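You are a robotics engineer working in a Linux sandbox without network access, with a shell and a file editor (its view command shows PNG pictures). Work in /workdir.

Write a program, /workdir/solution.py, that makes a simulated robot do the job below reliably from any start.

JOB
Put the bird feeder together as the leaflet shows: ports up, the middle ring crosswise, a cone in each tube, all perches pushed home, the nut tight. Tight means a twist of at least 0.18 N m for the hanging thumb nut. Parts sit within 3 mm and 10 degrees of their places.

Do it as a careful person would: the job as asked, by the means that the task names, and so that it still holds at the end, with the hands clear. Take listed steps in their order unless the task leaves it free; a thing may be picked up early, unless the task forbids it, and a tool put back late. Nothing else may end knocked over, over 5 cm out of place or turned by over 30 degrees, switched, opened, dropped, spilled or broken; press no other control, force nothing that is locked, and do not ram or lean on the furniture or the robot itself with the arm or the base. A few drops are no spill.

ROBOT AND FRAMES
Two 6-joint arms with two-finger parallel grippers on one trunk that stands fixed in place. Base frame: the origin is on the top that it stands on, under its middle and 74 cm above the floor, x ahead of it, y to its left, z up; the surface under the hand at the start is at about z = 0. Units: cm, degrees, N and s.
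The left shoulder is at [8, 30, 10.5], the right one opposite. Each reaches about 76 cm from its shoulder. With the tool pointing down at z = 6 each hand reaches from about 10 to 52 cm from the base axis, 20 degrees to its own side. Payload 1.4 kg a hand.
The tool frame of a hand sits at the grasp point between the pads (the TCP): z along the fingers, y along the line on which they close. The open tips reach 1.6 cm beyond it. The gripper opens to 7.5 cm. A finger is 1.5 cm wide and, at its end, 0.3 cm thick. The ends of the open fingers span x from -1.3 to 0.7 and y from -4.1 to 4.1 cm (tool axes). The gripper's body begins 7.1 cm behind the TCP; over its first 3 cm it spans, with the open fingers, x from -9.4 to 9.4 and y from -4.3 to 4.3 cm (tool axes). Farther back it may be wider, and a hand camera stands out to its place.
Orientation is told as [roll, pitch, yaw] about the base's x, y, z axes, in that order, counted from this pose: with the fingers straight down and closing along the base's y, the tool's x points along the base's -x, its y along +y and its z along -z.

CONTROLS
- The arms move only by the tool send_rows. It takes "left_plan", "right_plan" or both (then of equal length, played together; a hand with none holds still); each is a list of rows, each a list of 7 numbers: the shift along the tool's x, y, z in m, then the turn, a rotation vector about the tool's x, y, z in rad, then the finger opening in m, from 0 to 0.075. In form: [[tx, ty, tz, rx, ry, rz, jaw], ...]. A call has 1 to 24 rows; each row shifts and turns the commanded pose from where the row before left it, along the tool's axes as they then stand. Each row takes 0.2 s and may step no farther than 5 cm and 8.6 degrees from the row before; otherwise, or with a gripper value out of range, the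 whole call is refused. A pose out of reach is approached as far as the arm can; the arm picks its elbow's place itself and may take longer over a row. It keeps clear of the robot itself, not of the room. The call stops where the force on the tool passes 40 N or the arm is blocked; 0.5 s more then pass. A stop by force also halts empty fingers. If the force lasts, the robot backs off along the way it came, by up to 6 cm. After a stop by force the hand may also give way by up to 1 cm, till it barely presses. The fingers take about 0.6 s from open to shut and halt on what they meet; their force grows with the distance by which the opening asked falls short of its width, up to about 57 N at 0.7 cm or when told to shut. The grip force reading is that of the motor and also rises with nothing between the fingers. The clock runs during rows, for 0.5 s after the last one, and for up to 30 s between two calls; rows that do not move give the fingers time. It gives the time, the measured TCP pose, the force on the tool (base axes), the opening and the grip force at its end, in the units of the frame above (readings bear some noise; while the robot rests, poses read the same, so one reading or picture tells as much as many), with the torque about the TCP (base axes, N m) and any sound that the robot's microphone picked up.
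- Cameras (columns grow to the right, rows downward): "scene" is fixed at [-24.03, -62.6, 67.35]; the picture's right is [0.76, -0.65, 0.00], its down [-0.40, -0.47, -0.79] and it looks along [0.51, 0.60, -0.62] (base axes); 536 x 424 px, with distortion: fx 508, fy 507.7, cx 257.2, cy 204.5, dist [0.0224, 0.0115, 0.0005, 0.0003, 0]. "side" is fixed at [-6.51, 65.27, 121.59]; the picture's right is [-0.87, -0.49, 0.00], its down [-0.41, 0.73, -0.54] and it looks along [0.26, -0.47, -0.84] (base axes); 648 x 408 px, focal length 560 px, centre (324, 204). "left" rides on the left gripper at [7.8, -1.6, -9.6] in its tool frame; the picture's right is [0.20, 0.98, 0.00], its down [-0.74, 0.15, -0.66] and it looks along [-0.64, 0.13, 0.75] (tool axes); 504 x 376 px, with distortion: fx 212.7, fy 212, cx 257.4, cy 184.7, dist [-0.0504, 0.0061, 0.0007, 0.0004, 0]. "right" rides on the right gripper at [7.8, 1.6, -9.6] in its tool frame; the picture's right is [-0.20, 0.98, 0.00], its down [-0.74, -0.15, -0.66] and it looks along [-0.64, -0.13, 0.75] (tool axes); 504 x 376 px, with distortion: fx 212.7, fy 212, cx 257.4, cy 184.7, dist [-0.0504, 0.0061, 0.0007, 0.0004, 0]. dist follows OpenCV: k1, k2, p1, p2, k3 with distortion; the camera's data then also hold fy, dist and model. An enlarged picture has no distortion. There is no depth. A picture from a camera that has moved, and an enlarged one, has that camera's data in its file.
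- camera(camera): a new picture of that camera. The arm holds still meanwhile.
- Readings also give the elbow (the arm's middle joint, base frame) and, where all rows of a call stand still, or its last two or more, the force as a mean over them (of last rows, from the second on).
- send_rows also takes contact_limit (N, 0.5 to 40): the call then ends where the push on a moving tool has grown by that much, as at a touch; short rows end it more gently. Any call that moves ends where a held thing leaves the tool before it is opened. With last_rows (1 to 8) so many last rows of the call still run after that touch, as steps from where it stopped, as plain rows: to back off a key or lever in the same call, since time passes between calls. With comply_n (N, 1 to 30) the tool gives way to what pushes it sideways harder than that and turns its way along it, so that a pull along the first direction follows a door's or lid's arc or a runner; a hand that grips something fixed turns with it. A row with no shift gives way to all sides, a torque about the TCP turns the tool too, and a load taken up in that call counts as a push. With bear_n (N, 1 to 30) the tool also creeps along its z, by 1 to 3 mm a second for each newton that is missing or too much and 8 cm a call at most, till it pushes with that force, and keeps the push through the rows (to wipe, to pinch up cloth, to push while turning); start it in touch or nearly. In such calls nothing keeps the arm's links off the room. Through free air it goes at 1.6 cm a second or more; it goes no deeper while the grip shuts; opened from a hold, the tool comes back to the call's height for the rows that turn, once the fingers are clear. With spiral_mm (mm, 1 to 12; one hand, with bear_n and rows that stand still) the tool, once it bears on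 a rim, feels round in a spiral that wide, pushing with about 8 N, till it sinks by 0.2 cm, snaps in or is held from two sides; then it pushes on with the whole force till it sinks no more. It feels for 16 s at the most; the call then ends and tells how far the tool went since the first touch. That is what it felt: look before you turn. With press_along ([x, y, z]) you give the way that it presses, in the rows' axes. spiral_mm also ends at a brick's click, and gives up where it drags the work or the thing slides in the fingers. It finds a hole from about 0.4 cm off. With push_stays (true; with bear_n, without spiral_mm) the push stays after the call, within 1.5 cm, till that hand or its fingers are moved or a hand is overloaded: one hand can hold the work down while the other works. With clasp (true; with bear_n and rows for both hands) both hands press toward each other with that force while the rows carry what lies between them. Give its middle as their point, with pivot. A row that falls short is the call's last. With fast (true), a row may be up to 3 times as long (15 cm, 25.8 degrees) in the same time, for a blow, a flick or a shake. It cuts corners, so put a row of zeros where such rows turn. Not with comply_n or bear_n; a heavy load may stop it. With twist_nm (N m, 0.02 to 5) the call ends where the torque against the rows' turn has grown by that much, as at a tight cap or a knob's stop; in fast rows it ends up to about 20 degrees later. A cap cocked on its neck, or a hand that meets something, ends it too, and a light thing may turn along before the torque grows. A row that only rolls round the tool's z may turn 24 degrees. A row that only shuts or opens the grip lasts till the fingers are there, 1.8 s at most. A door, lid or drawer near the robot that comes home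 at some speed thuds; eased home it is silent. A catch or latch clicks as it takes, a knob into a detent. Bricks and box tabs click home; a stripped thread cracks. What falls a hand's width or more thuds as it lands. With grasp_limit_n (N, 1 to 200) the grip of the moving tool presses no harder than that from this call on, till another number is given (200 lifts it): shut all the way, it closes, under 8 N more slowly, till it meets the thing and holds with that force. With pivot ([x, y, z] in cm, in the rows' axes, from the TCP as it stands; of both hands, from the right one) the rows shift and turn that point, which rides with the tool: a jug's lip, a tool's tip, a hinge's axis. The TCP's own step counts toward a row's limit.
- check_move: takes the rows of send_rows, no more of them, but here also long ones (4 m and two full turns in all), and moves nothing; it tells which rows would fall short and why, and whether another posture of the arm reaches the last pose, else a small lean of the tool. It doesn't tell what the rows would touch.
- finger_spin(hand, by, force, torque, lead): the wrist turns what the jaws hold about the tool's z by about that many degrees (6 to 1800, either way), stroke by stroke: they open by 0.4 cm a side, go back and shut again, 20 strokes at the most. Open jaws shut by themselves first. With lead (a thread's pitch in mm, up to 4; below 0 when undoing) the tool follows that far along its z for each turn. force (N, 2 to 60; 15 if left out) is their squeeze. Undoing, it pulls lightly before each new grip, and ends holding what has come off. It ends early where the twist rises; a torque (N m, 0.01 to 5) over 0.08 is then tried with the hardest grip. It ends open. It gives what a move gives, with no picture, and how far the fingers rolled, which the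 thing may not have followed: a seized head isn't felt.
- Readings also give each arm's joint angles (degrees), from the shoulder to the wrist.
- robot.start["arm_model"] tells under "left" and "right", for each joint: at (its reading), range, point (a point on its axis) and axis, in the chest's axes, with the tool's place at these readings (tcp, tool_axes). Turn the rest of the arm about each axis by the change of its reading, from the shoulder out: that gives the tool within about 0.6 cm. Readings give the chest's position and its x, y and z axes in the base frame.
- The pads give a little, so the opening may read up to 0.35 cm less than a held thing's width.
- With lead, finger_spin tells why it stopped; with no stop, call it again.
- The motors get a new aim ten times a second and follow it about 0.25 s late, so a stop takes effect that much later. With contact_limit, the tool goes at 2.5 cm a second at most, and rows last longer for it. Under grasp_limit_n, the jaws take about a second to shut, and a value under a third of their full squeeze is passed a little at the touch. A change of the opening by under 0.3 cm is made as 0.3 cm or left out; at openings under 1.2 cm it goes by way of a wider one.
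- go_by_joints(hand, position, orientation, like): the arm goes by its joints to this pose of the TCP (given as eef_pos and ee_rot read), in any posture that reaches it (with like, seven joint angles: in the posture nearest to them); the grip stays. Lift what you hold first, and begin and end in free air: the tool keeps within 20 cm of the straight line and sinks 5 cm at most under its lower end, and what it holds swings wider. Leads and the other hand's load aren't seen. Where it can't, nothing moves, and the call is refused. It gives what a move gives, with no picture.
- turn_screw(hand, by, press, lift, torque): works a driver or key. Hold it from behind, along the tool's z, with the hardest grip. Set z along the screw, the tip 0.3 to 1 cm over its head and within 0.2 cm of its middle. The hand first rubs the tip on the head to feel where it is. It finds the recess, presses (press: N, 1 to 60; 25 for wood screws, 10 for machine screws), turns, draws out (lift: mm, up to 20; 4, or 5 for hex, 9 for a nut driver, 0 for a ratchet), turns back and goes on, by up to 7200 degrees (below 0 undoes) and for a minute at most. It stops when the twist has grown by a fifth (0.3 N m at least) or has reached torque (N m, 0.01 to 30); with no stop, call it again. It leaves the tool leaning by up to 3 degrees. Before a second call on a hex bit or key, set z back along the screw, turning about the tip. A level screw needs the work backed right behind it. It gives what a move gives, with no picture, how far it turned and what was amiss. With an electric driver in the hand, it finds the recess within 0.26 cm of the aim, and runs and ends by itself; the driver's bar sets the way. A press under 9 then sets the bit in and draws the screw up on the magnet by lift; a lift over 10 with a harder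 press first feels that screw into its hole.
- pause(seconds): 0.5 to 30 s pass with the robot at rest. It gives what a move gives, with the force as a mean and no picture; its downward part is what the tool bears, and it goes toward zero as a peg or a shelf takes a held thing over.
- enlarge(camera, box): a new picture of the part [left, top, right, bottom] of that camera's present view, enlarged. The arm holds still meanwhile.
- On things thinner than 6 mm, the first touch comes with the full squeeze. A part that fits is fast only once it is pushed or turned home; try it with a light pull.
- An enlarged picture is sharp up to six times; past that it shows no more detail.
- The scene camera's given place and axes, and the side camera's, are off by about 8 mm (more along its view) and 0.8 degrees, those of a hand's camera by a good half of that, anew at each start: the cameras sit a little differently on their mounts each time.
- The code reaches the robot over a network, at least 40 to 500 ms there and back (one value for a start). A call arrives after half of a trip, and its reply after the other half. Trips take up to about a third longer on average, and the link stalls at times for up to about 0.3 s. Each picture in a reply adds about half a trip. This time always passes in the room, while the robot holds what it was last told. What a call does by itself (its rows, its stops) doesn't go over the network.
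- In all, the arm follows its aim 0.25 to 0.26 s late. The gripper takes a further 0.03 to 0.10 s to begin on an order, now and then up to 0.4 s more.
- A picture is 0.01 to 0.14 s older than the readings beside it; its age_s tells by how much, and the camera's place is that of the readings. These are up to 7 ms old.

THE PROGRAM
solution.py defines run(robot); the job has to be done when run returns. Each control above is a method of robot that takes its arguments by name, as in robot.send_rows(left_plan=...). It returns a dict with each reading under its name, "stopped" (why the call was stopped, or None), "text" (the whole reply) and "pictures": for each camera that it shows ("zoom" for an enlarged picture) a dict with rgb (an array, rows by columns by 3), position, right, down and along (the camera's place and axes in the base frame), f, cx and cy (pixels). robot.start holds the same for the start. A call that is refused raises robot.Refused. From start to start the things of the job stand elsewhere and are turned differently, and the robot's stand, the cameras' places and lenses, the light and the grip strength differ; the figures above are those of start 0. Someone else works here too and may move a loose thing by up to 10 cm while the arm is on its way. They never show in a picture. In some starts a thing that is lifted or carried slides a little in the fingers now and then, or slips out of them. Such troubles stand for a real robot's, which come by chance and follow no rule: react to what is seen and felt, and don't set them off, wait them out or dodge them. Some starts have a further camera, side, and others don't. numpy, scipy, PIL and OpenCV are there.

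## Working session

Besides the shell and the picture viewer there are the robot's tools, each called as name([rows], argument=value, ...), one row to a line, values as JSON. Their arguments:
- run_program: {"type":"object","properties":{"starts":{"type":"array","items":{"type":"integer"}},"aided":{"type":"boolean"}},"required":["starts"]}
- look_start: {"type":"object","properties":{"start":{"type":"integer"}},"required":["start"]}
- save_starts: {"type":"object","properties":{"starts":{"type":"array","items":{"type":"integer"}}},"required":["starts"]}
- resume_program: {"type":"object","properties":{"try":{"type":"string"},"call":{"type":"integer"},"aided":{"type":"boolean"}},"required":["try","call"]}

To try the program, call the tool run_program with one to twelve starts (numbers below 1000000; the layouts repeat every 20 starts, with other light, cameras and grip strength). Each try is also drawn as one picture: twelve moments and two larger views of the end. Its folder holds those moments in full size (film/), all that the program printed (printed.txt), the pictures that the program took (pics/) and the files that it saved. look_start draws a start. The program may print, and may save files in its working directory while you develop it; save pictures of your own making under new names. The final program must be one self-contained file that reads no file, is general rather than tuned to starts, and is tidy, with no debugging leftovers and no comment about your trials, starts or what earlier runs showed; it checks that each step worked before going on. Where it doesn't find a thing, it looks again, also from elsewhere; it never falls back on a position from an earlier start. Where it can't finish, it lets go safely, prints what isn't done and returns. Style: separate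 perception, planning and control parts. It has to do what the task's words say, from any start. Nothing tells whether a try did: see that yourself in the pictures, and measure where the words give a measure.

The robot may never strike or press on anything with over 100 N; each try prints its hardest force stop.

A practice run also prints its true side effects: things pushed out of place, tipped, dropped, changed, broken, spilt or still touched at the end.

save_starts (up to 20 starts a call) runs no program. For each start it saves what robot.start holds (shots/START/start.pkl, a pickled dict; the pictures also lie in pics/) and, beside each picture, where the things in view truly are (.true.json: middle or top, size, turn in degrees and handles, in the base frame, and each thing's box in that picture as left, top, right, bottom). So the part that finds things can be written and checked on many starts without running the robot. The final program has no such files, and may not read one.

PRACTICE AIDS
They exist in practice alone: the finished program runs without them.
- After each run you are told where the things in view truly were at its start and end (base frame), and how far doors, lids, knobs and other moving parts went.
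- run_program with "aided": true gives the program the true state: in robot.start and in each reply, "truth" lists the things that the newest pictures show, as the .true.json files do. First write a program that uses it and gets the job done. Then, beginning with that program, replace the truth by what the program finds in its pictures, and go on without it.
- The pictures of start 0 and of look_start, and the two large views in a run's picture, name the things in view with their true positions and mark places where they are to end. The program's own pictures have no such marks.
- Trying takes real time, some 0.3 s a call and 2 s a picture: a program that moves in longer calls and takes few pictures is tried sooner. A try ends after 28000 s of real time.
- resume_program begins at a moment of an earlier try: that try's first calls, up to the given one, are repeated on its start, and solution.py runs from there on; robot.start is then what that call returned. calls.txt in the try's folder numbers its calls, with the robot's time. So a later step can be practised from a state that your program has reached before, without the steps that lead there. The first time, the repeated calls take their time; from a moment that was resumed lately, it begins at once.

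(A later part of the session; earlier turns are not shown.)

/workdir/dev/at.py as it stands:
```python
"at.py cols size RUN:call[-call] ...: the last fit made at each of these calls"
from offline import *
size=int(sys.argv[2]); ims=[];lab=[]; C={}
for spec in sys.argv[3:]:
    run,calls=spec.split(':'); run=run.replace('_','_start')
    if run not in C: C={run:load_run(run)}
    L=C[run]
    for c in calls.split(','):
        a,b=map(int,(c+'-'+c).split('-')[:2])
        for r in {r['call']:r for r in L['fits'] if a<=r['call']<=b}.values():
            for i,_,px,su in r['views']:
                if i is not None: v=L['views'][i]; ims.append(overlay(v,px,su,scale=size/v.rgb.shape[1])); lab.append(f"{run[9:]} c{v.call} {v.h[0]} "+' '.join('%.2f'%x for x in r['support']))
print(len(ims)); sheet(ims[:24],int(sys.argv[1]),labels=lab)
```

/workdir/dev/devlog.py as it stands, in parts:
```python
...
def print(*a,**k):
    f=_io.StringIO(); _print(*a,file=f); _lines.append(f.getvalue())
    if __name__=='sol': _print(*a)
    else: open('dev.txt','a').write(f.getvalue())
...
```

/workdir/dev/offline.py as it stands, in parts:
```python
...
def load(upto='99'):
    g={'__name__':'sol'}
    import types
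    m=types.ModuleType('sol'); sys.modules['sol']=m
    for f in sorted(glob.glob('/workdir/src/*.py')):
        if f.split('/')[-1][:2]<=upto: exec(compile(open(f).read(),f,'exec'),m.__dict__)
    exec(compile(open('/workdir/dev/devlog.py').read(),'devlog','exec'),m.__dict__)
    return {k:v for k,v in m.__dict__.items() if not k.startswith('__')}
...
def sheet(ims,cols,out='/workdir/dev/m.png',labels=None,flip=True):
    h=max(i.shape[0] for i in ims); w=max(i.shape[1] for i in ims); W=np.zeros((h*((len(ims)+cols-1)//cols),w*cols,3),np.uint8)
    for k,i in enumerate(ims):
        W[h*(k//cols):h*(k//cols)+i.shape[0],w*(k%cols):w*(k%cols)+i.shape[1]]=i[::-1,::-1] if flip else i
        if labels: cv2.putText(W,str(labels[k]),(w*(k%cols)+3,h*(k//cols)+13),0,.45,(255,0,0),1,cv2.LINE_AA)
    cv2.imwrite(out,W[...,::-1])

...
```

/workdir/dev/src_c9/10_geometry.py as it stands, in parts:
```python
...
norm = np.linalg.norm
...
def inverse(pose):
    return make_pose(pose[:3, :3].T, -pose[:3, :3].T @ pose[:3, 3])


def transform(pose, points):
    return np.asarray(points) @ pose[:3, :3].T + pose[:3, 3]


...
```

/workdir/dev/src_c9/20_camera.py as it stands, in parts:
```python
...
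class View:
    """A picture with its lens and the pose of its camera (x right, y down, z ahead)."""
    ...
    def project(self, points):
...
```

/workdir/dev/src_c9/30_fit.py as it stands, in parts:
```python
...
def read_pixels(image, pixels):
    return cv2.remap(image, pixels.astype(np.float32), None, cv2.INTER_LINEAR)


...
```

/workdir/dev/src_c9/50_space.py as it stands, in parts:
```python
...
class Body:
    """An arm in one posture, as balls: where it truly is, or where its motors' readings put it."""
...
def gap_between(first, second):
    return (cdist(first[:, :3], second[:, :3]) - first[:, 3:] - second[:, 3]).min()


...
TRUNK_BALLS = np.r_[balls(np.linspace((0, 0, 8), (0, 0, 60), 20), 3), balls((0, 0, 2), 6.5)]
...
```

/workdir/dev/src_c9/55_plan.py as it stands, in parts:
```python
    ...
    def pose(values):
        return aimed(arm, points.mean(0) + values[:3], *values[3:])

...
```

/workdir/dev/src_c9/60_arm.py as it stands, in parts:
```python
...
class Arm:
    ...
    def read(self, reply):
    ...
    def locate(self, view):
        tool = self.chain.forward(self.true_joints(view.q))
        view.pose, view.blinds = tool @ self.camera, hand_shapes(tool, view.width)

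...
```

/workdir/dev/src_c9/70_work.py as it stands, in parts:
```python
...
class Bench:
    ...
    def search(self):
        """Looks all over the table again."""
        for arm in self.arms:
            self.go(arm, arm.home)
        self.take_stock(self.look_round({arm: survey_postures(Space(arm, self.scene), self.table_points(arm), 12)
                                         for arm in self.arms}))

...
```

View /workdir/dev/m.png

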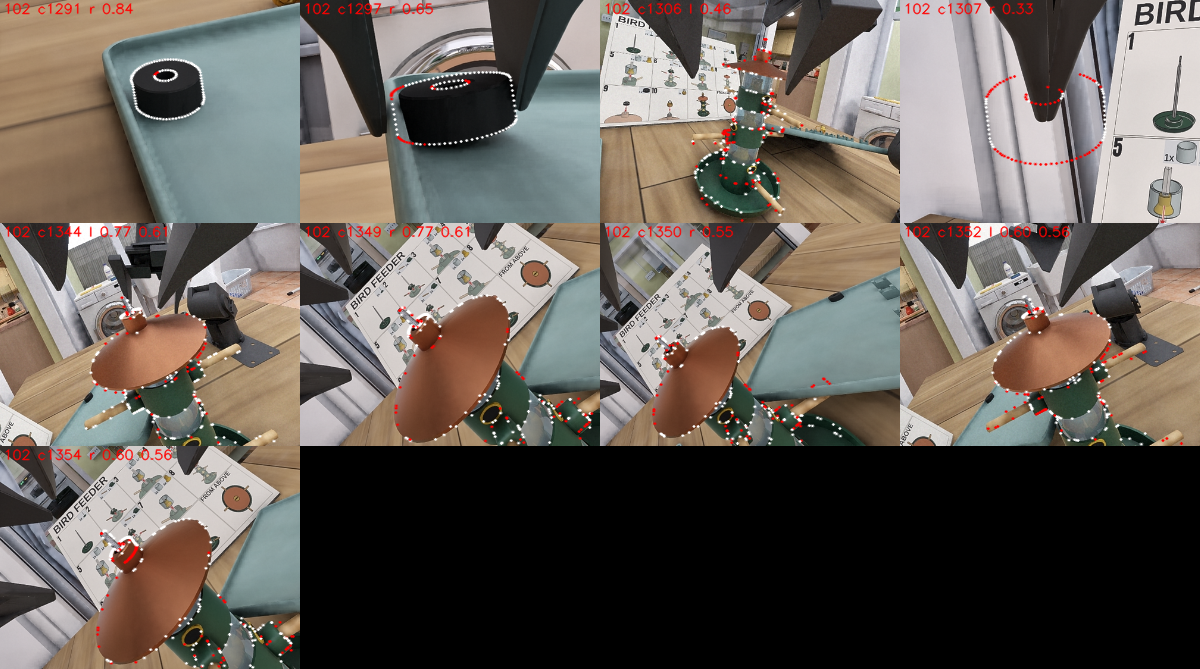

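```bash
cd /workdir/dev; grep -h "seek washer" ../runs/02[789]_*/dev.txt | cut -c1-45 | tr '\n' ' '; echo; for k in washer nut cone tube roof ring perch; do echo -n "$k: "; grep -h "held $k" ../runs/02[789]_*/dev.txt | awk '{print $NF}' | python3 -c "
import sys,numpy as np
w=np.sort([float(x) for x in sys.stdin]); print(len(w),w[:5],np.median(w),w[-6:])"; done; grep "lying washer" ../runs/02[789]_*/dev.txt | sed 's/.*start//; s/dev.txt//' | cut -c1-90;  sed -n '/== call.*step12/,$p' ../runs/029_start101/dev.txt | grep "washer\|handiest" | cut -c1-120; python3 at.py 4 300 029_101:1195-1214,1250-1260,1310-1319,1480-1488 >/dev/null
```

```text
  seek washer 0.81/0.82(24.1 -43.2 0.59) 0.25   seek washer 0.77/0.91(21.2 -42.3 0.87) 0.17   seek washer 0.76/0.80(21.4 -43.8 0.78) 0.39   seek washer 0.78/0.80(44.9 -48.0 0.54) 0.34   seek washer 0.77/0.91(29.4 -25.9 0.69) 0.30   seek washer 0.63/0.74(37.2 -41.7 0.52) 0.23   seek washer 0.48/0.51(21.1 -49.3 0.27) 0.27   seek washer 0.82/0.88(26.3 -35.0 0.70) 0.35   seek washer 0.85/0.87(26.7 -41.4 0.75) 0.40   seek washer 0.79/0.87(20.8 -44.3 0.56) 0.19   seek washer 0.74/0.84(22.6 -36.2 0.86) 0.20   seek washer 0.73/0.79(44.3 -49.3 0.19) 0.10   seek washer 0.78/0.90(25.9 -38.7 0.55) 0.17   seek washer 0.57/0.79(21.2 -42.3 0.94) 0.16   seek washer 0.73/0.76(22.0 -42.8 1.16) 0.25   seek washer 0.67/0.79(22.5 -43.1 1.00) 0.21   seek washer 0.83/0.91(44.7 -48.1 0.65) 0.18   seek washer 0.83/0.92(29.7 -25.9 0.61) 0.24   seek washer 0.83/0.78(29.2 -34.7 0.70) 0.33   seek washer 0.58/0.71(37.0 -42.0 0.43) 0.23   seek washer 0.77/0.89(27.1 -39.7 0.81) 0.33   seek washer 0.77/0.80(27.6 -8.3 0.83) 0.24/   seek washer 0.82/0.90(19.1 -37.6 0.74) 0.26   seek washer 0.77/0.85(23.5 -33.0 0.65)   seek washer 0.69/0.97(33.6 -49.4 0.34) 0.19   seek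 washer 0.86/0.87(49.1 -46.4 0.96) 0.31   seek washer 0.83/0.92(36.0 -49.4 0.21) 0.28   seek washer 0.85/0.81(37.2 -44.5 0.72) 0.15 
washer: 52 [0.   0.   0.   0.42 0.66] 2.02 [2.52 2.52 2.52 2.52 2.52 2.52]
nut: 61 [2.65 2.65 2.66 2.66 2.66] 2.7 [2.73 2.73 2.73 2.73 2.73 2.96]
cone: 141 [1.76 1.76 1.76 1.76 1.76] 1.79 [1.82 1.82 1.82 1.82 1.82 1.82]
tube: 150 [4.76 4.78 4.78 4.78 4.78] 4.91 [4.96 4.97 4.97 4.97 4.97 4.97]
roof: 43 [2.3  2.3  2.32 2.32 2.32] 2.34 [2.36 2.36 2.36 2.36 2.37 2.37]
ring: 419 [5.43 5.44 5.44 5.44 5.44] 5.62 [5.67 5.67 5.67 5.68 5.68 5.7 ]
perch: 139 [0.65 0.65 0.66 0.66 0.66] 0.68 [0.69 0.69 0.69 0.69 0.7  0.7 ]
80/:   lying washer [-0.06 -0.04 -0.16  0.08 -0.04  0.17] 0.76/0.78
80/:   lying washer [-0.12  0.11  0.22 -0.34  0.   -7.07] 0.80/0.90
81/:   lying washer [-0.04  0.25  0.31 -0.4   0.06 -1.95] 0.77/0.94
81/:   lying washer [-0.14 -0.08  0.23 -0.02 -0.21 -2.08] 0.69/0.81
81/:   lying washer [ 0.64  0.37  0.02 -0.   -0.12 -2.58] 0.77/0.82
81/:   lying washer [ 0.01 -0.05  0.03  0.04 -0.18 -3.27] 0.73/0.81
82/:   lying washer [-0.42 -0.08  0.02  0.02  0.19  1.96] 0.75/0.79
85/:   lying washer [-0.3   0.11  0.22 -0.37 -0.09  0.73] 0.80/0.95
86/:   lying washer [ 0.23  0.17  0.04 -0.2   0.07 -5.48] 0.78/0.89
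87/:   lying washer [-0.15  0.3   0.3  -0.31 -0.14  7.62] 0.83/0.91
89/:   lying washer [ 0.03  0.02 -0.12 -0.02 -0.01 -0.29] 0.84/0.79
90/:   lying washer [-0.04 -0.   -0.2   0.04 -0.03  1.27] 0.82/0.83
91/:   lying washer [-0.25 -0.09  0.32  0.1  -0.24 -5.93] 0.84/0.90
91/:   lying washer [ 0.17  0.31  0.08 -0.28 -0.01  3.49] 0.83/0.91
84/:   lying washer [-0.09  0.18  0.21 -0.16  0.04 -2.42] 0.74/0.88
88/:   lying washer [-0.15  0.36  0.16 -0.38 -0.05 -5.76] 0.78/0.91
101/:   lying washer [ 0.23  0.12  0.93 -0.4   0.17 -6.26] 0.72/0.94
101/:   lying washer [ 0.56 -0.14  0.05 -0.24  0.12 -2.82] 0.77/0.94
101/:   lying washer [-0.08  0.12 -0.03 -0.22  0.11  4.48] 0.75/0.97
101/:   lying washer [ 0.12  0.04  0.83 -0.25  0.07 -0.56] 0.61/0.97
101/:   lying washer [ 0.    0.03  0.9  -0.33  0.15 -4.97] 0.79/0.96
101/:   lying washer [-0.06 -0.36  0.06 -0.26  0.18 -5.42] 0.71/0.93
102/:   lying washer [-0.68  0.2   0.24 -0.31 -0.01  5.52] 0.84/0.94
103/:   lying washer [-0.26  0.18  0.2  -0.28 -0.19 -6.91] 0.82/0.90
103/:   lying washer [-0.12  0.44  0.22 -0.3  -0.12  3.61] 0.83/0.94
105/:   lying washer [ 0.41  0.13 -0.62  0.04  0.03  0.39] 0.72/0.72
105/:   lying washer [ 0.23  0.1  -0.34  0.04  0.   -1.13] 0.75/0.75
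105/:   lying washer [-0.77  0.51  0.1  -0.1  -0.33 -8.17] 0.78/0.93
92/:   lying washer [-0.17 -0.05 -0.06 -0.02 -0.04  3.41] 0.78/0.73
92/:   lying washer [ 0.09  0.18  0.29 -0.37 -0.1   4.52] 0.76/0.93
93/:   lying washer [-0.01 -0.13  0.21 -0.01 -0.11  0.68] 0.91/0.96
93/:   lying washer [ 0.19  0.3   0.24 -0.26  0.07 -3.94] 0.83/0.94
94/:   lying washer [-0.01  0.09  0.34 -0.3   0.07  3.39] 0.80/0.95
95/:   lying washer [-0.15 -0.01 -0.17 -0.   -0.02 -0.38] 0.77/0.82
95/:   lying washer [ 0.05  0.11  0.31 -0.27 -0.1  -6.77] 0.75/0.90
96/:   lying washer [-0.06 -0.1   0.21 -0.12 -0.01 -0.2 ] 0.58/0.78
97/:   lying washer [-0.67  0.31  0.22 -0.17 -0.26  8.38] 0.84/0.97
98/:   lying washer [-0.17  0.    0.12 -0.01 -0.01  0.27] 0.65/0.82
99/:   lying washer [-0.28  0.31  0.19 -0.31 -0.03  7.83] 0.75/0.90
   handiest right 0.47 42
   lying washer [ 0.23  0.12  0.93 -0.4   0.17 -6.26] 0.72/0.94
   held washer [ 0.55  0.06 -0.34 -0.15  9.89  0.25] 0.60/0.96 2.52
!! 1214 the washer doesn't sit in the fingers
   held washer [ 0.17  0.06  0.05  0.76 -0.23 -1.32] 0.45/0.98 2.52
   handiest right 0.67 42
   lying washer [ 0.56 -0.14  0.05 -0.24  0.12 -2.82] 0.77/0.94
   held washer [ 0.04  0.22  0.13  0.73 -2.13  0.33] 0.71/0.98 2.52
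!! 1260 the washer doesn't sit in the fingers
   held washer [ 0.07  0.23  0.09 -0.05 -1.95 -0.09] 0.67/0.97 2.52
   handiest right 0.56 42
   lying washer [-0.08  0.12 -0.03 -0.22  0.11  4.48] 0.75/0.97
   held washer [ 0.35 -0.01 -0.11  0.09 14.34 -0.4 ] 0.58/0.09 0.0
!! 1319 the washer doesn't sit in the fingers
  seek washer 0.73/0.76(22.0 -42.8 1.16) 0.25/0.10(33.0 57.6 0.44) 0.28/0.00(21.1 73.7 0.39)
   handiest right 0.44 36
   lying washer [ 0.12  0.04  0.83 -0.25  0.07 -0.56] 0.61/0.97
   held washer [ 0.    0.05 -0.16  0.22 13.58 -0.04] 0.49/0.14 0.42
!! 1488 the washer doesn't sit in the fingers
  seek washer 0.67/0.79(22.5 -43.1 1.00) 0.21/0.89(4.8 41.2 0.44) 0.00/0.00(55.2 46.5 0.40)
   handiest right 0.43 42
   lying washer [ 0.    0.03  0.9  -0.33  0.15 -4.97] 0.79/0.96
   held washer [ 0.29  0.21 -0.35 -0.08 -0.47 -1.34] 0.59/0.96 2.52
!! 1662 the washer doesn't sit in the fingers
   held washer [ 0.18  0.21 -0.19 -0.31 -0.94 -1.24] 0.61/0.97 2.52
   handiest right 0.57 42
   lying washer [-0.06 -0.36  0.06 -0.26  0.18 -5.42] 0.71/0.93
   held washer [ 0.3   0.15 -0.35 -1.82  1.25  3.78] 0.52/0.91 2.38
   held washer [-0.47  0.15 -0.23 -0.24 -9.93 -0.01] 0.37/0.23 0.0
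!! 1714 the washer doesn't sit in the fingers
!! GAVE UP the washer doesn't sit in the fingers
```

View /workdir/dev/m.png

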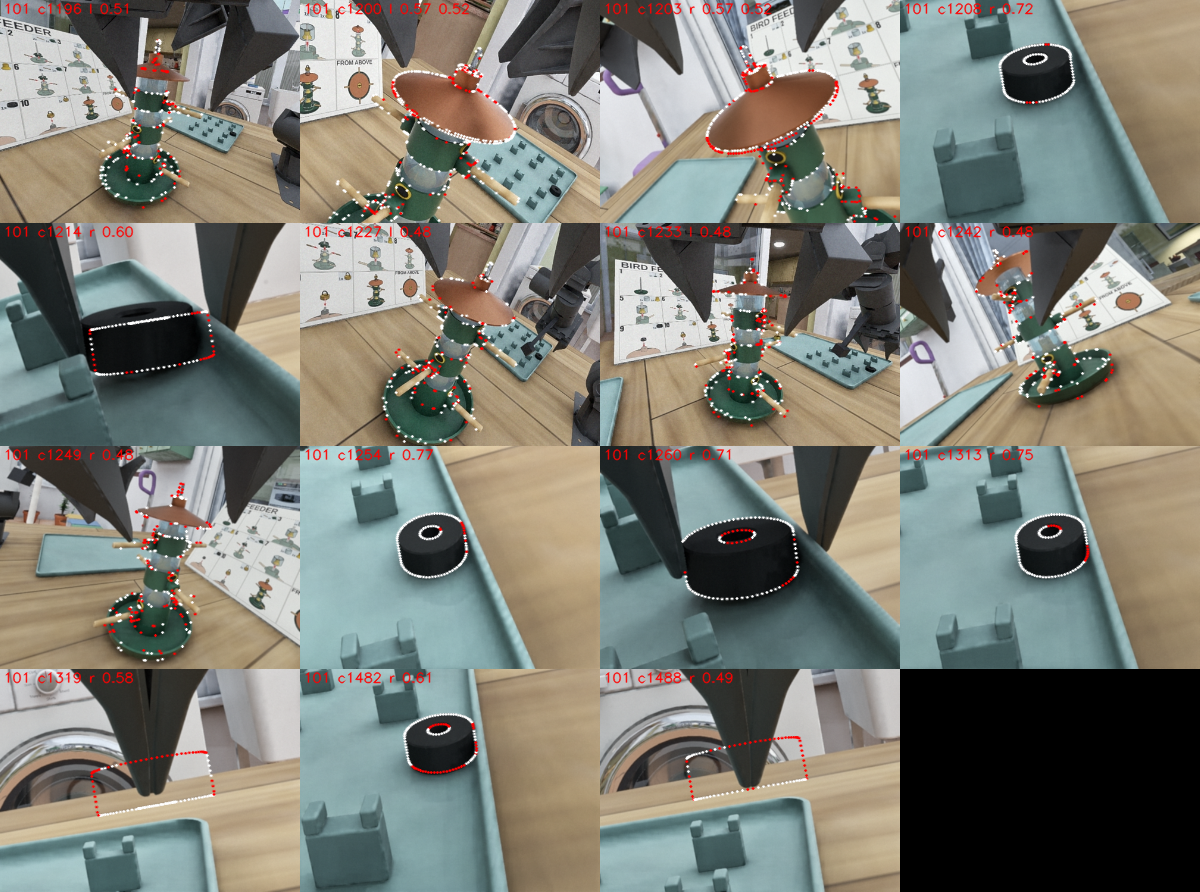

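```bash
cd /workdir/dev; cat > t76.py <<'EOF'
from offline import *
import re
def survey(run):
    c=int(re.search(r'== call (\d+) step1 ',open(f'/workdir/runs/{run}/dev.txt').read()).group(1))
    import os
    f=f'/workdir/runs/{run}/survey.pkl'
    if not os.path.exists(f):
        L=pickle.load(open(f'/workdir/runs/{run}/log.pkl','rb'))
        pickle.dump(dict(views=[v for v in L['views'] if v['call']<=c and v['h']!='fixed' and v['focal'][0]<230],check=L['checks'][c]),open(f,'wb'))
    L=pickle.load(open(f,'rb')); import io,zlib,base64; G=sys.modules['sol'].__dict__
    class U(pickle.Unpickler):
        def persistent_load(u,k): return None if k=='robot' else G[k]
    job=U(io.BytesIO(zlib.decompress(base64.b64decode(L['check'][1])))).load(); V=[]
    for d in L['views']:
        v=View.__new__(View); v.__dict__.update(d); v._ridges={}; v.rgb=cv2.imdecode(v.rgb,1)
        arm=[a for a in job.arms if a.name==v.hand][0]; arm.locate(v); V.append(v)
    return job,V
def ortho(views,h):
    cells=np.dstack([*np.mgrid[8:58:.125,-60:66:.125],np.full((400,1008),h)]); im=0; W=0
    for v in views:
        px,rays=v.project(cells),v.eye-cells
        w=read_pixels(v.free,px)*(-rays@v.pose[:3,2]>1)*(np.maximum(rays[...,2],0)/norm(rays,axis=2)**3*900)**3
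        im=im+w[...,None]*read_pixels(v.rgb,px); W=W+w
    return np.uint8(im/(W[...,None]+1e-9))
if __name__=='__main__':
    ims=[]
    for run in sys.argv[1:]:
        job,V=survey(run); im=ortho(V,.9)
        for t in job.scene.trays:
            cv2.polylines(im,[np.int32((t-(8,-60))[:,::-1]/.125)],True,(255,0,0),1); print(run,norm(t-np.roll(t,1,0),axis=1)[:2])
        ims.append(im)
    sheet(ims,1)
EOF
python3 t76.py 029_start101 029_start102; for r in 101 102; do python3 moved.py 029_start$r perch 0.3 | head -3; done; sed -n '/class View/,/def project/p' ../src/20_camera.py | head -50
```

```text
029_start101 [26.8  31.42]
029_start101 [27.32 32.53]
029_start102 [32.04 27.08]
029_start102 [26.92 32.05]
1 0.9 [32.8, -36.6, 2.0] -96.0 11 left [39.75, 29.71, 13.22] [20.67, -51.71, 13.12]
204 325.8 [32.5, -36.6, 6.3] -96.0 11 right [22.93, 30.23, 6.92] [32.48, -36.51, 7.4]
213 353.4 [32.9, -25.5, 11.1] -75.0 27 right [18.85, -4.59, 13.31] [32.59, -25.49, 12.23]
1 0.9 [26.6, -32.3, 2.0] -90.0 11 left [39.78, 29.73, 13.22] [20.32, -51.95, 13.11]
590 925.3 [26.5, -32.3, 6.5] -90.0 11 right [42.8, 24.31, 23.5] [26.57, -31.96, 6.95]
599 948.1 [37.1, -27.6, 13.6] -92.0 33 right [44.6, -21.63, 11.96] [37.18, -27.48, 14.07]
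class View:
    """A picture with its lens and the pose of its camera (x right, y down, z ahead)."""

    def __init__(self, picture):
        self.rgb = np.ascontiguousarray(picture["rgb"], np.uint8)
        self.size = np.array(self.rgb.shape[1::-1])
        self.focal = np.array([picture["f"], picture.get("fy", picture["f"])], float)
        self.centre = np.array([picture["cx"], picture["cy"]], float) - 0.5
        self.lens = np.array(picture.get("dist", np.zeros(5)), float)
        axes = orthonormal([picture["right"], picture["down"], picture["along"]])
        self.pose = make_pose(axes, picture["position"])
        self.hand = self.q = None       # the arm that carries the camera, and its joint readings
        self.blinds = []                # (shape, pose) of the fingers when it was taken
        self.gain = np.ones(3)          # undoes the camera's colour cast
        self._ridges = {}

    @property
    def eye(self):
        return self.pose[:3, 3]

    def move(self, change):
        self.pose = change @ self.pose
        self.blinds = [(shape, change @ pose) for shape, pose in self.blinds[:3]] + self.blinds[3:]

    def project(self, points):
```

View /workdir/dev/m.png

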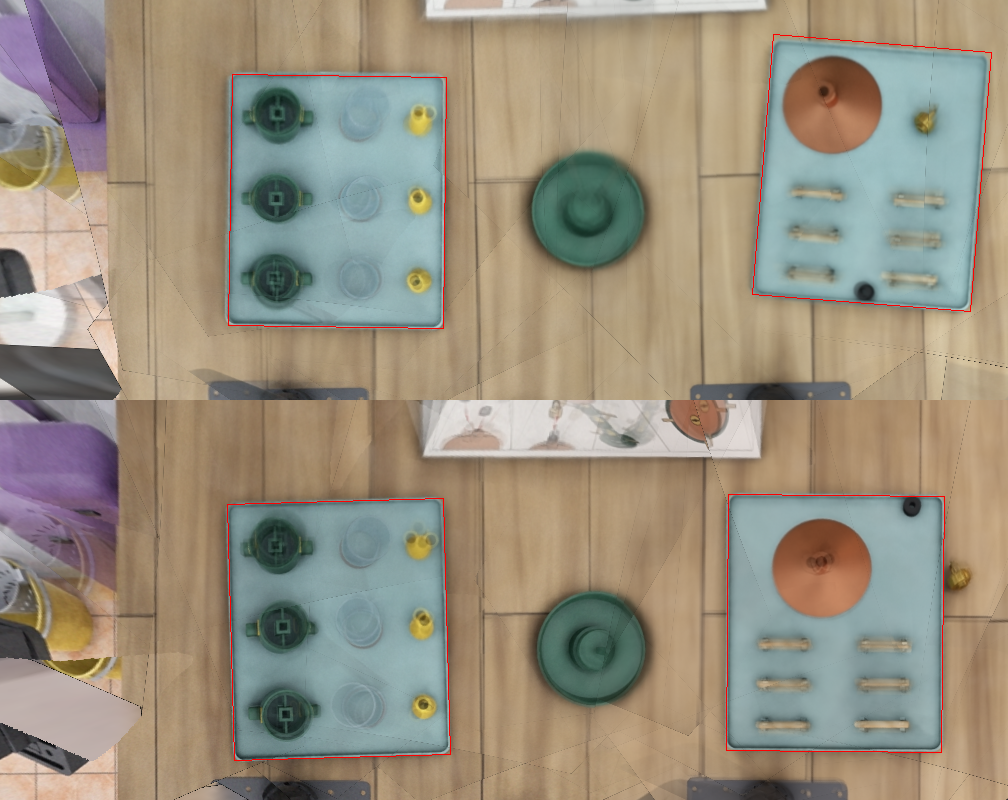

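```bash
cd /workdir/dev; f() { grep -n -B$3 "^!! $2" ../runs/029_start$1/dev.txt | cut -c1-230; echo; }; f 98 869 5; f 98 923 4; f 93 1283 4; f 93 1359 3; f 93 1426 3; f 105 1831 4; f 105 439 9; f 105 1421 1; f 95 778 1; f 94 1266 2; f 92 1629 4; f 103 1183 3; f 102 1173 2
```

```text
243-   most 25
244-   climb lookout [0.69 0.69 0.7  0.7 ] [ -5.   4.   8. -36.  83. -25.  25.  25.]
245-   depth 0.62 0.75 1.47
246-   lying perch [-0.51 -0.02 -0.05  0.01 -0.01 -0.48] 0.97/0.88
247-   [869] right right hand out of reach, approached as far as the arm can: row 1 (row 1: the arm would meet the robot's body; short by 0.4 cm and 0.0 degrees)
248:!! 869 the right arm was stopped: out of reach

261-   yaw [27.36 -3.08  0.15] 0.52 []
262-   lying ring [-0.03 -0.02  0.11  0.04  0.04  0.46] 0.65/0.90
263-   held ring [-0.   -0.03 -0.04  0.21  0.03  0.  ] 0.67/0.90 5.64
264-   [923] right right hand out of reach, approached as far as the arm can: row 6 (row 6: the arm would meet the robot's body; short by 0.3 cm and 1.0 degrees)
265:!! 923 the right arm was stopped: out of reach

402-   lying nut [-0.16 -0.21  0.08  0.02  0.02 -0.6 ] 0.74/0.67
403-   held nut [ 0.03 -0.07 -0.04  0.63 -0.02  0.09] 0.72/0.69 2.66
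404-   climb sidestep [1.52 1.63 1.48 1.48] [-0. -0. -0. -0.  0.  1.]
405-   climb lookout [-1.05 -1.55 -1.39 -3.61] [  6.   5.  -9. -26.  40.  23.  37.  21.]
406:!! 1283 no fitting posture for the left arm

425-   held nut [ 0.13 -0.07 -0.05  0.67  0.1   0.39] 0.74/0.72 2.66
426-   climb sidestep [1.64 1.49 1.53 1.34] [-0. -0. -0. -0.  1. -1.]
427-   climb lookout [-1.75 -1.35 -2.07 -1.06] [  4.   6. -10. -40.  52.   3. -40.  22.]
428:!! 1359 no fitting posture for the left arm

451-== call 1422 trouble t=2305 real 5039
452-   climb lookout [0.7  0.69 0.19 0.37] [-2.  1. -1.  6. 35. 14. 40. 24.]
453-   [1426] left left hand out of reach, approached as far as the arm can: row 2 (row 2: the arm can't take that pose from this posture; short by 1.3 cm and 4.0 degrees)
454:!! 1426 the left arm was stopped: out of reach

518-   handiest left 0.6 -60
519-   climb sidestep [1.43 1.45 1.31 1.55] [-0. -0. -0. -0.  0. -1.]
520-   lying nut [-0.07  0.09  0.04 -0.02 -0.02  0.75] 0.66/0.66
521-   held nut [-0.14  0.09  0.04  0.71  0.32  0.5 ] 0.66/0.62 2.7
522:!! 1831 no fitting posture for the left arm

104-      relate [0.12 0.72 0.  ] 1.8 [0.77 0.47] [-0.01  0.    0.    0.14 -0.13  0.19]
105-   rel [ 0.03  0.06 24.83] [ 0.14 -0.09]
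106-      relate [0.12 0.6  0.  ] 1.84 [0.76 0.5 ] [-0.01  0.01  0.    0.03  0.02  0.01]
107-   rel [-0.08 -0.12 24.78] [-0.33  0.51]
108-   jam 21.83 [ 0.53 -0.8   1.64]
109-   jam 21.83 [ 0.59 -0.81  1.57]
110-   jam 21.83 [ 0.5  -0.95  1.53]
111-   jam 21.83 [ 0.76 -0.73  1.52]
112-   jam 21.83 [ 0.31 -1.04  1.51]
113:!! 439 the cone sticks on the rod

410-   lying tube [-0.42  0.01 -0.03 -0.14 -0.13  1.82] 0.23/0.99
411:!! 1421 the tube isn't where it was

218-   lying tube [-0.83 -0.41 -0.02 -0.1  -0.07  0.42] 0.28/0.99
219:!! 778 the tube isn't where it was

385-   rel [ 0.05  0.16 23.86] [-0.58 -0.64]
386-   stack [-0.52  0.89 -0.47 -0.06  0.27 -0.02] 0.30
387:!! 1266 the base isn't where it was

466-   nut [31.28 -8.12 23.62] [0.48 0.88] 0.71 0.53 gap 0.38
467-   stroke 1622 False [ 0.15  0.04 -0.45] [-4.9  1.   7.7] [-0.2  0.   0.1] [([31.5, -8.4, 12.4], -89.0, 0)]
468-   stack [ 0.01 -0.    0.01  0.34  0.45 -0.08] 0.60
469-   nut [31.93 -8.15 24.06] [2.22 1.11] 0.35 0.37 gap 0.55
470:!! 1629 the nut isn't to be seen on the rod

346-   handiest right 0.47 54
347-   lying washer [-0.26  0.18  0.2  -0.28 -0.19 -6.91] 0.82/0.90
348-   width 0.0
349:!! 1183 the fingers missed the washer

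344-   rel [-0.42 -0.49 25.67] [0.34 0.51]
345-      relate [-0.12 -0.84 -0.72] 1.49 [0.79 0.27] [ 0.01  0.   -0.    0.04  0.02 -0.01]
346:!! 1173 the roof and the rod aren't to be seen together
```

```bash
cd /workdir/dev; sed -n 92,105p ../runs/029_start105/dev.txt | cut -c1-120; grep -B16 "^!! 1034" ../runs/029_start105/dev.txt | cut -c1-120;  grep -B16 "^!! 1266" ../runs/029_start94/dev.txt | cut -c1-120; python3 at.py 6 220 029_105:415-439,1015-1034,1421 029_95:778 029_94:1255-1266 029_92:1629 029_103:1176-1183 029_102:1173 >/dev/null
```

```text
   TRUE [(' base', [26.5, -2.0, 12.4], -92.0, 0), (' ring', [26.5, -2.0, 3.5], -2.0, 0)]
== call 393 step3 t=595 real 1363
   ways 36 0.99 left -54
   handiest left 0.71 -54
   lying cone [ 0.06  0.16 -0.24 -0.12  0.16  2.63] 0.83/0.74
   held cone [-0.09  0.07 -0.01  0.23 -0.06 -0.41] 0.86/0.61 1.77
   climb lookout [0.7 0.7 0.7 0.7] [ -6.  -1.  -8. -22.  45. -18.  15.  27.]
   stack [ 0.48  0.31 -0.34  0.03  0.04 -0.16] 0.44
   held cone [ 0.01  0.   -0.02 -0.04 -0.05 -0.  ] 0.82/0.72 1.77
   palm 1.14
      relate [ 0.    0.6  -0.12] 1.68 [0.77 0.43] [ 0.04 -0.04  0.   -0.58 -0.67  0.1 ]
   rel [-0.19  0.92 25.81] [-0.43  0.22]
      relate [0.12 0.72 0.  ] 1.8 [0.77 0.47] [-0.01  0.    0.    0.14 -0.13  0.19]
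   rel [ 0.03  0.06 24.83] [ 0.14 -0.09]
   rel [-0.06 -0.2  25.45] [-0.38  0.18]
      relate [-0.48  0.48  0.  ] 1.81 [0.74 0.53] [-0.01  0.02  0.01  0.    0.01  0.05]
   rel [ 0.17 -0.23 24.8 ] [-0.76  1.23]
      relate [-1.08  0.12 -0.12] 1.58 [0.69 0.43] [ 0.03 -0.04 -0.01  0.05 -0.04  0.11]
   rel [-0.55 -0.32 25.02] [-0.32  0.19]
      relate [-0.6  0.6  0. ] 1.76 [0.76 0.5 ] [-0.02  0.02 -0.    0.3   0.26  0.03]
   rel [ 0.69  0.22 25.67] [-0.1  -0.01]
      relate [-0.48  0.6   0.  ] 1.69 [0.73 0.49] [ 0.   -0.    0.   -0.07 -0.14  0.06]
   rel [-0.08  0.16 24.8 ] [ 0.14 -0.05]
      relate [-0.48  0.48  0.12] 1.73 [0.73 0.48] [-0.03  0.03  0.    0.21  0.26 -0.03]
   rel [ 0.19 -0.34 24.63] [-0.4   0.63]
   jam 21.83 [ 0.64 -0.87  1.69]
   jam 21.83 [ 0.69 -0.85  1.64]
   jam 21.83 [ 0.57 -0.98  1.58]
   jam 21.83 [ 0.83 -0.76  1.61]
   jam 21.83 [ 0.39 -1.05  1.56]
!! 1034 the cone sticks on the rod
   palm -3.47
      relate [-1.08  0.24 -0.12] 1.32 [0.43 0.49] [ 0.15  0.18 -0.1   0.51 -0.52 -0.07]
   rel [-0.66  1.01 25.59] [-0.63 -0.73]
      relate [-1.2   0.48 -0.12] 1.24 [0.41 0.4 ] [ 0.02  0.03 -0.01  0.27 -0.09  0.13]
   rel [-0.03  0.43 25.13] [-0.39 -0.24]
      relate [-1.2   0.48 -0.12] 1.26 [0.39 0.41] [-0.   -0.    0.    0.03 -0.    0.05]
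   rel [ 0.09  0.12 25.2 ] [-0.4  -0.26]
      relate [-1.08  0.72  0.6 ] 0.91 [0.41 0.43] [-0.17 -0.2   0.18  4.03 -2.88 -0.49]
   rel [-0.51 -0.81 24.98] [-3.38 -4.55]
      relate [-1.2   0.36 -0.12] 1.13 [0.41 0.5 ] [ 0.1   0.12 -0.08  0.49 -0.7  -0.27]
   rel [-0.03 -0.34 25.4 ] [-0.82 -0.4 ]
      relate [-1.2   0.12  0.12] 1.31 [0.42 0.48] [ 0.07  0.09 -0.06  0.63 -0.51  0.03]
   rel [ 0.14  0.06 25.14] [-0.73 -0.59]
      relate [-1.2   0.12  0.12] 1.26 [0.43 0.5 ] [ 0.04  0.04 -0.03  0.84 -0.48  0.21]
   rel [ 0.05  0.16 23.86] [-0.58 -0.64]
   stack [-0.52  0.89 -0.47 -0.06  0.27 -0.02] 0.30
!! 1266 the base isn't where it wasTraceback (most recent call last):
  File "/workdir/dev/at.py", line 6, in <module>
    if run not in C: C={run:load_run(run)}
                            ~~~~~~~~^^^^^
  File "/workdir/dev/offline.py", line 15, in load_run
    L=pickle.load(open(run+'/log.pkl','rb')); V=[]
                  ~~~~^^^^^^^^^^^^^^^^^^^^^
FileNotFoundError: [Errno 2] No such file or directory: '/workdir/runs/029_start95/log.pkl'
```

View /workdir/dev/m.png

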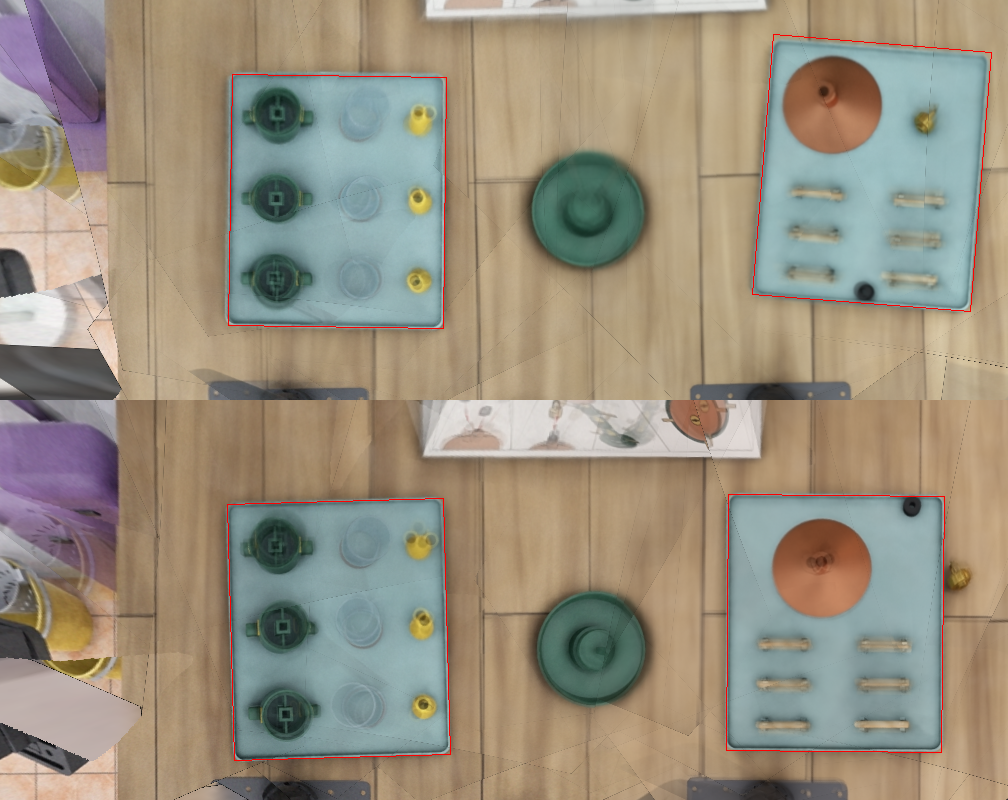

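```bash
cd /workdir/dev; python3 at.py 6 220 029_105:420-439,1022-1034,1421 029_94:1255-1266 029_92:1629 029_103:1176-1183 029_102:1173 >/dev/null; python3 - <<'EOF'
import pickle,numpy as np
np.set_printoptions(precision=2,suppress=True,linewidth=200)
L=pickle.load(open('/workdir/runs/029_start105/small.pkl','rb'))
recs=[(m['call'],None,m) for m in L['moves']]+[(v['call'],v['truth'],None) for v in L['views']]
for c,tr,m in sorted(recs,key=lambda r:r[0]):
    if 417<=c<=446:
        if m: print(c,m['h'],m['pose'][:3,3],m['pose'][:3,3]-m['goal'][:3,3],m['d'][m['h']+'_force'],np.degrees(m['q']).round())
        else: print(c,[(t['name'][-4:],t['centre'],t['tilt']) for t in tr if 'base' in t['name'] or t['centre'][2]>15])
L=pickle.load(open('/workdir/runs/029_start103/small.pkl','rb'))
for m in L['moves']:
    if 1176<m['call']<1184: print(m['call'],m['pose'][:3,3],m['pose'][:3,3]-m['goal'][:3,3],m['d'][m['h']+'_force'],m['d'][m['h']+'_gripper_width'])
EOF
```

```text
417 left [26.77 -0.43 30.35] [ 0.03 -0.01  0.07] [-1.8, 1.9, -1.2] [ 56. -11.  89.  45.  91.   1.]
418 [('base', [26.5, -2.0, 12.4], 0), ('cone', [26.5, -2.1, 28.8], 0)]
419 right [ 18.25 -10.23  17.89] [-0.03  0.08 -0.01] [0.2, -0.1, -1.3] [ 42. -45. 137.  37.  64. -15.]
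420 [('base', [26.5, -2.0, 12.4], 0), ('cone', [26.5, -2.1, 28.8], 0)]
421 right [ 12.93 -11.71  18.9 ] [0.02 0.09 0.04] [1.8, -0.3, -3.0] [ 57. -51. 134.  50.  84.  28.]
422 [('base', [26.5, -2.0, 12.4], 0), ('cone', [26.5, -2.1, 28.8], 1)]
423 [('base', [26.5, -2.0, 12.4], 0), ('cone', [26.5, -2.1, 28.8], 1)]
424 left [27.21 -0.1  28.92] [-0.03  0.03 -0.06] [1.0, -3.2, 4.2] [ 55. -11.  93.  42.  91.   1.]
425 [('base', [26.5, -2.0, 12.4], 0), ('cone', [26.9, -1.8, 27.3], 1)]
426 [('base', [26.5, -2.0, 12.4], 0), ('cone', [26.9, -1.8, 27.3], 1)]
427 left [27.35 -1.06 28.24] [-0.09 -0.03 -0.07] [-1.4, 2.6, -0.2] [ 55. -10.  93.  41.  90.   2.]
428 [('base', [26.5, -2.0, 12.4], 0), ('cone', [27.1, -2.6, 26.7], 1)]
429 [('base', [26.5, -2.0, 12.4], 0), ('cone', [27.1, -2.6, 26.7], 1)]
430 left [27.3  -1.07 28.34] [-0.    0.04 -0.02] [1.0, -2.2, 2.2] [ 56. -10.  93.  41.  91.   1.]
431 left [27.33 -1.23 27.57] [ 0.02 -0.12  0.26] [2.7, -1.3, 4.7] [ 56. -11.  96.  38.  91.   2.]
432 [('base', [26.5, -2.0, 12.4], 0), ('cone', [27.1, -2.9, 26.0], 0)]
433 [('base', [26.5, -2.0, 12.4], 0), ('cone', [27.1, -2.9, 26.0], 0)]
434 left [27.84 -1.92 26.88] [ 0.53 -0.8   1.64] [0.5, -2.1, 8.4] [ 56. -12. 101.  31.  90.   1.]
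435 left [27.83 -2.   26.81] [ 0.59 -0.81  1.57] [1.8, -1.8, 6.6] [ 59. -12. 101.  31.  98.   6.]
436 left [27.9  -2.01 26.77] [ 0.5  -0.95  1.53] [-0.5, -0.8, 2.2] [ 53. -12. 101.  31.  82.  -3.]
437 left [27.92 -2.   26.76] [ 0.76 -0.73  1.52] [2.1, -0.1, 4.9] [ 61. -11. 100.  32. 106.  11.]
438 left [27.79 -2.04 26.74] [ 0.31 -1.04  1.51] [-0.4, -0.9, 4.0] [ 50. -11. 101.  32.  75.  -8.]
439 left [26.73 -0.51 30.23] [-0.02 -0.09 -0.05] [1.5, -2.3, 2.2] [ 56. -11.  90.  44.  91.   2.]
440 [('base', [26.5, -2.0, 12.4], 0), ('cone', [26.3, -1.8, 28.8], 25)]
441 left [23.7   0.18 30.43] [-0.05 -0.    0.07] [1.9, -2.7, 4.6] [ 61. -19.  99.  39.  98.  15.]
442 [('base', [26.5, -2.0, 12.4], 0), ('cone', [23.3, -1.3, 29.1], 22)]
443 left [20.51  4.1  19.36] [-0.02 -0.08  0.21] [0.1, 0.3, 1.4] [ 69. -20. 113.  49. 114.  44.]
444 [('base', [26.5, -2.0, 12.4], 0), ('cone', [19.8, 3.1, 17.8], 37)]
445 left [18.7  10.46 11.56] [ 0.04 -0.23  0.09] [1.0, -1.6, 0.8] [ 76. -20. 127.  58. 130.  72.]
446 [('base', [26.5, -2.0, 12.4], 0)]
1177 [ 29.08 -24.91   6.9 ] [0.09 0.2  0.15] [1.3, 1.7, 0.9] 3.98
1178 [ 28.99 -24.87   2.28] [-0.    0.24  0.03] [-0.8, -1.0, 1.6] 3.98
1179 [ 29.06 -25.     2.33] [0.07 0.11 0.07] [1.8, 3.2, -0.4] 3.98
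1180 [ 29.03 -25.21   2.19] [ 0.04 -0.1  -0.06] [0.2, 1.6, 0.4] 3.98
1181 [ 28.98 -25.15   2.15] [-0.01 -0.04 -0.1 ] [0.1, -0.4, -0.2] 0.0
1182 [ 28.98 -25.15   2.15] [-0.01 -0.04 -0.1 ] [-0.6, 0.6, -0.1] 4.0
1183 [ 28.98 -25.16   6.84] [-0.01 -0.05  0.08] [1.1, 0.0, -2.5] 4.0
```

View /workdir/dev/m.png

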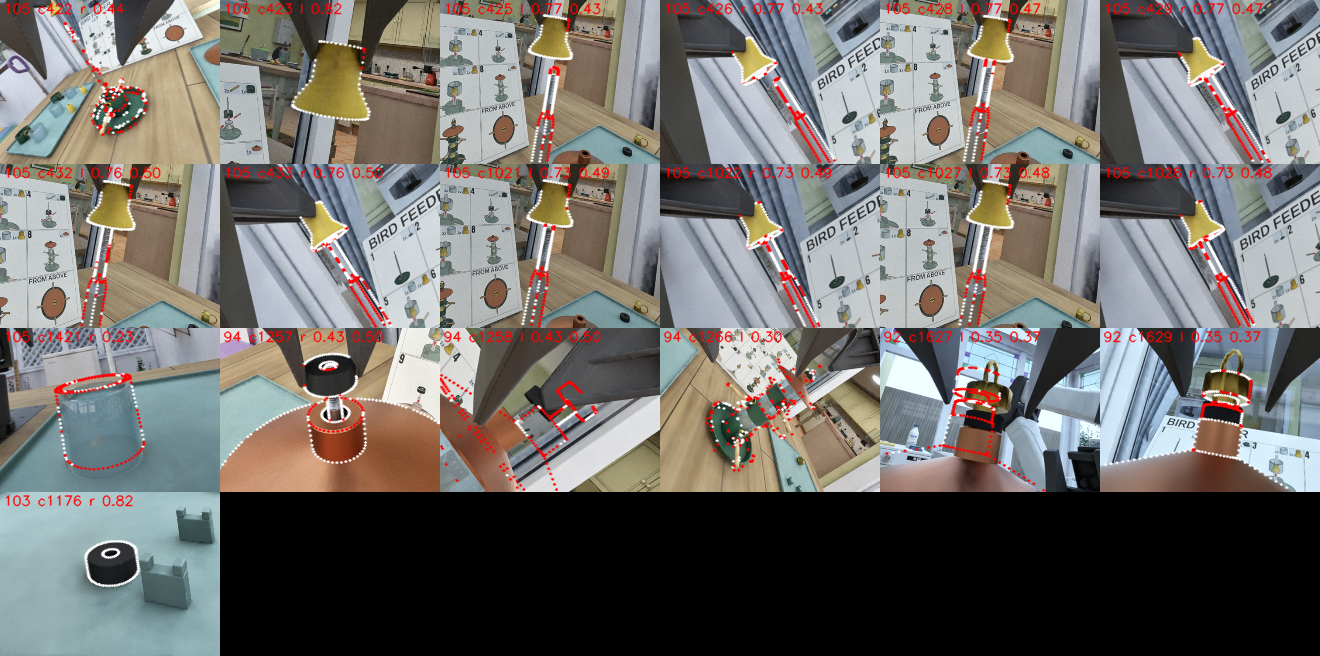

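```bash
cd /workdir/dev; cat > t77.py <<'EOF'
from t76 import *
for run in sorted(glob.glob('/workdir/runs/02[89]_*/log.pkl')):
    job,V=survey(run.split('/')[-2]); print([np.sort(norm(t-np.roll(t,1,0),axis=1)[:2]).round(1) for t in sorted(job.scene.trays,key=lambda t:-t[0,1])],end=' ')
job,V=survey('029_start98'); arm=job.arms[1]
L=pickle.load(open('/workdir/runs/029_start98/small.pkl','rb')); print()
for m in L['moves']:
    if m['call'] in(867,869,923,977,1027,1080):
        b=Body(arm,m['q'],m['d']['right_gripper_width'],True); D=cdist(b.hand[:,:3],b.upper[:,:3])-b.hand[:,3:]-b.upper[:,3]; i,j=np.unravel_index(D.argmin(),D.shape)
        print(m['call'],m['d']['right_eef_pos'],m['d']['right_ee_rot'],D.min().round(2),transform(inverse(b.tool),b.hand[i,:3]),j,gap_between(b.moving,TRUNK_BALLS).round(2))
EOF
python3 t77.py; grep -h -B3 "seated" ../runs/02[89]_*/dev.txt >/dev/null; python3 - <<'EOF'
import re,glob,collections
R=collections.defaultdict(list)
for f in glob.glob('/workdir/runs/02[89]_*/dev.txt'):
    kind=None; z=[]
    for l in open(f):
        if l.startswith('   held'): kind=l.split()[1]
        if l.startswith('   palm'): z=[]
        if l.startswith('   rel '):
            v=float(l.split('[')[1].split(']')[0].split()[2])
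            if v>22: z.append(v)
        if (l.startswith('   seated') or l.startswith('!!')) and z: R[kind].append((round(z[-1],2),len(z))); z=[]
for k,v in R.items(): print(k,sorted(x for x,_ in v)[::max(1,len(v)//8)],sorted(x for x,_ in v)[-4:],collections.Counter(n for _,n in v))
EOF
```

```text
[array([27., 32.]), array([27. , 31.8])]
[array([27.1, 32.3]), array([27.1, 32.1])]
[array([26.8, 31.4]), array([27.3, 32.5])]
[array([27.1, 32. ]), array([26.9, 32.1])]
[array([27.1, 32. ]), array([27.1, 32.1])]
[array([26.9, 31.7]), array([27.3, 31.6])]
[array([27. , 31.9]), array([27. , 31.5])]
[array([27. , 32.2]), array([27.2, 32.2])]
[array([27., 32.]), array([27.2, 32.2])]
[array([27. , 31.9]), array([27.5, 32.5])]
[array([27.3, 32.4]), array([27.1, 31.8])]
[array([27., 32.]), array([27.2, 32.2])]

867 [17.97, -27.49, 7.88] [-15.1, 21.4, -100.5] -0.71 [-4.3  -5.   -2.18] 9 18.83
869 [17.92, -27.44, 7.95] [-14.8, 21.5, -100.2] 1.54 [-5.32 -2.97 -3.18] 9 18.74
923 [16.32, -27.48, 8.02] [13.5, 20.1, 88.7] -1.02 [-0.06  4.09  1.58] 9 15.82
977 [15.99, -26.39, 8.22] [14.7, 12.8, 84.0] -0.79 [-0.06  4.08  1.58] 9 16.44
1027 [16.22, -27.46, 8.06] [12.3, 19.9, 88.3] -1.07 [-0.06  4.09  1.58] 9 15.72
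1080 [16.22, -27.63, 7.77] [13.7, 20.5, 88.7] -1.06 [-0.06  4.09  1.58] 9 15.74
ring [23.0, 23.2, 23.28, 23.32, 23.39, 23.42, 23.5, 23.58, 23.74] [23.71, 23.72, 23.74, 23.81] Counter({3: 41, 5: 1})
cone [23.71, 23.83, 23.85, 23.91, 23.94, 23.97, 24.06, 24.15, 24.3] [24.3, 24.39, 24.63, 24.78] Counter({3: 39, 5: 2, 7: 2, 4: 1})
tube [23.63, 23.81, 23.83, 23.87, 23.88, 23.91, 23.93, 24.06, 24.3] [24.17, 24.19, 24.3, 24.35] Counter({3: 39, 4: 3})
roof [23.08, 23.15, 23.19, 23.25, 23.26, 23.27, 23.29, 23.29, 23.31, 23.32, 23.32, 23.36, 23.36, 23.51, 25.67] [23.36, 23.36, 23.51, 25.67] Counter({3: 14, 1: 1})
washer [23.62, 23.85, 23.86, 23.92, 23.94, 23.95, 23.99, 24.01, 24.02, 24.07, 24.08] [24.01, 24.02, 24.07, 24.08] Counter({3: 8, 6: 1, 7: 1, 5: 1})
nut [24.11, 24.14, 24.16, 24.16, 24.2, 24.21, 24.25, 24.26, 24.3, 24.34] [24.25, 24.26, 24.3, 24.34] Counter({3: 9, 5: 1})
```

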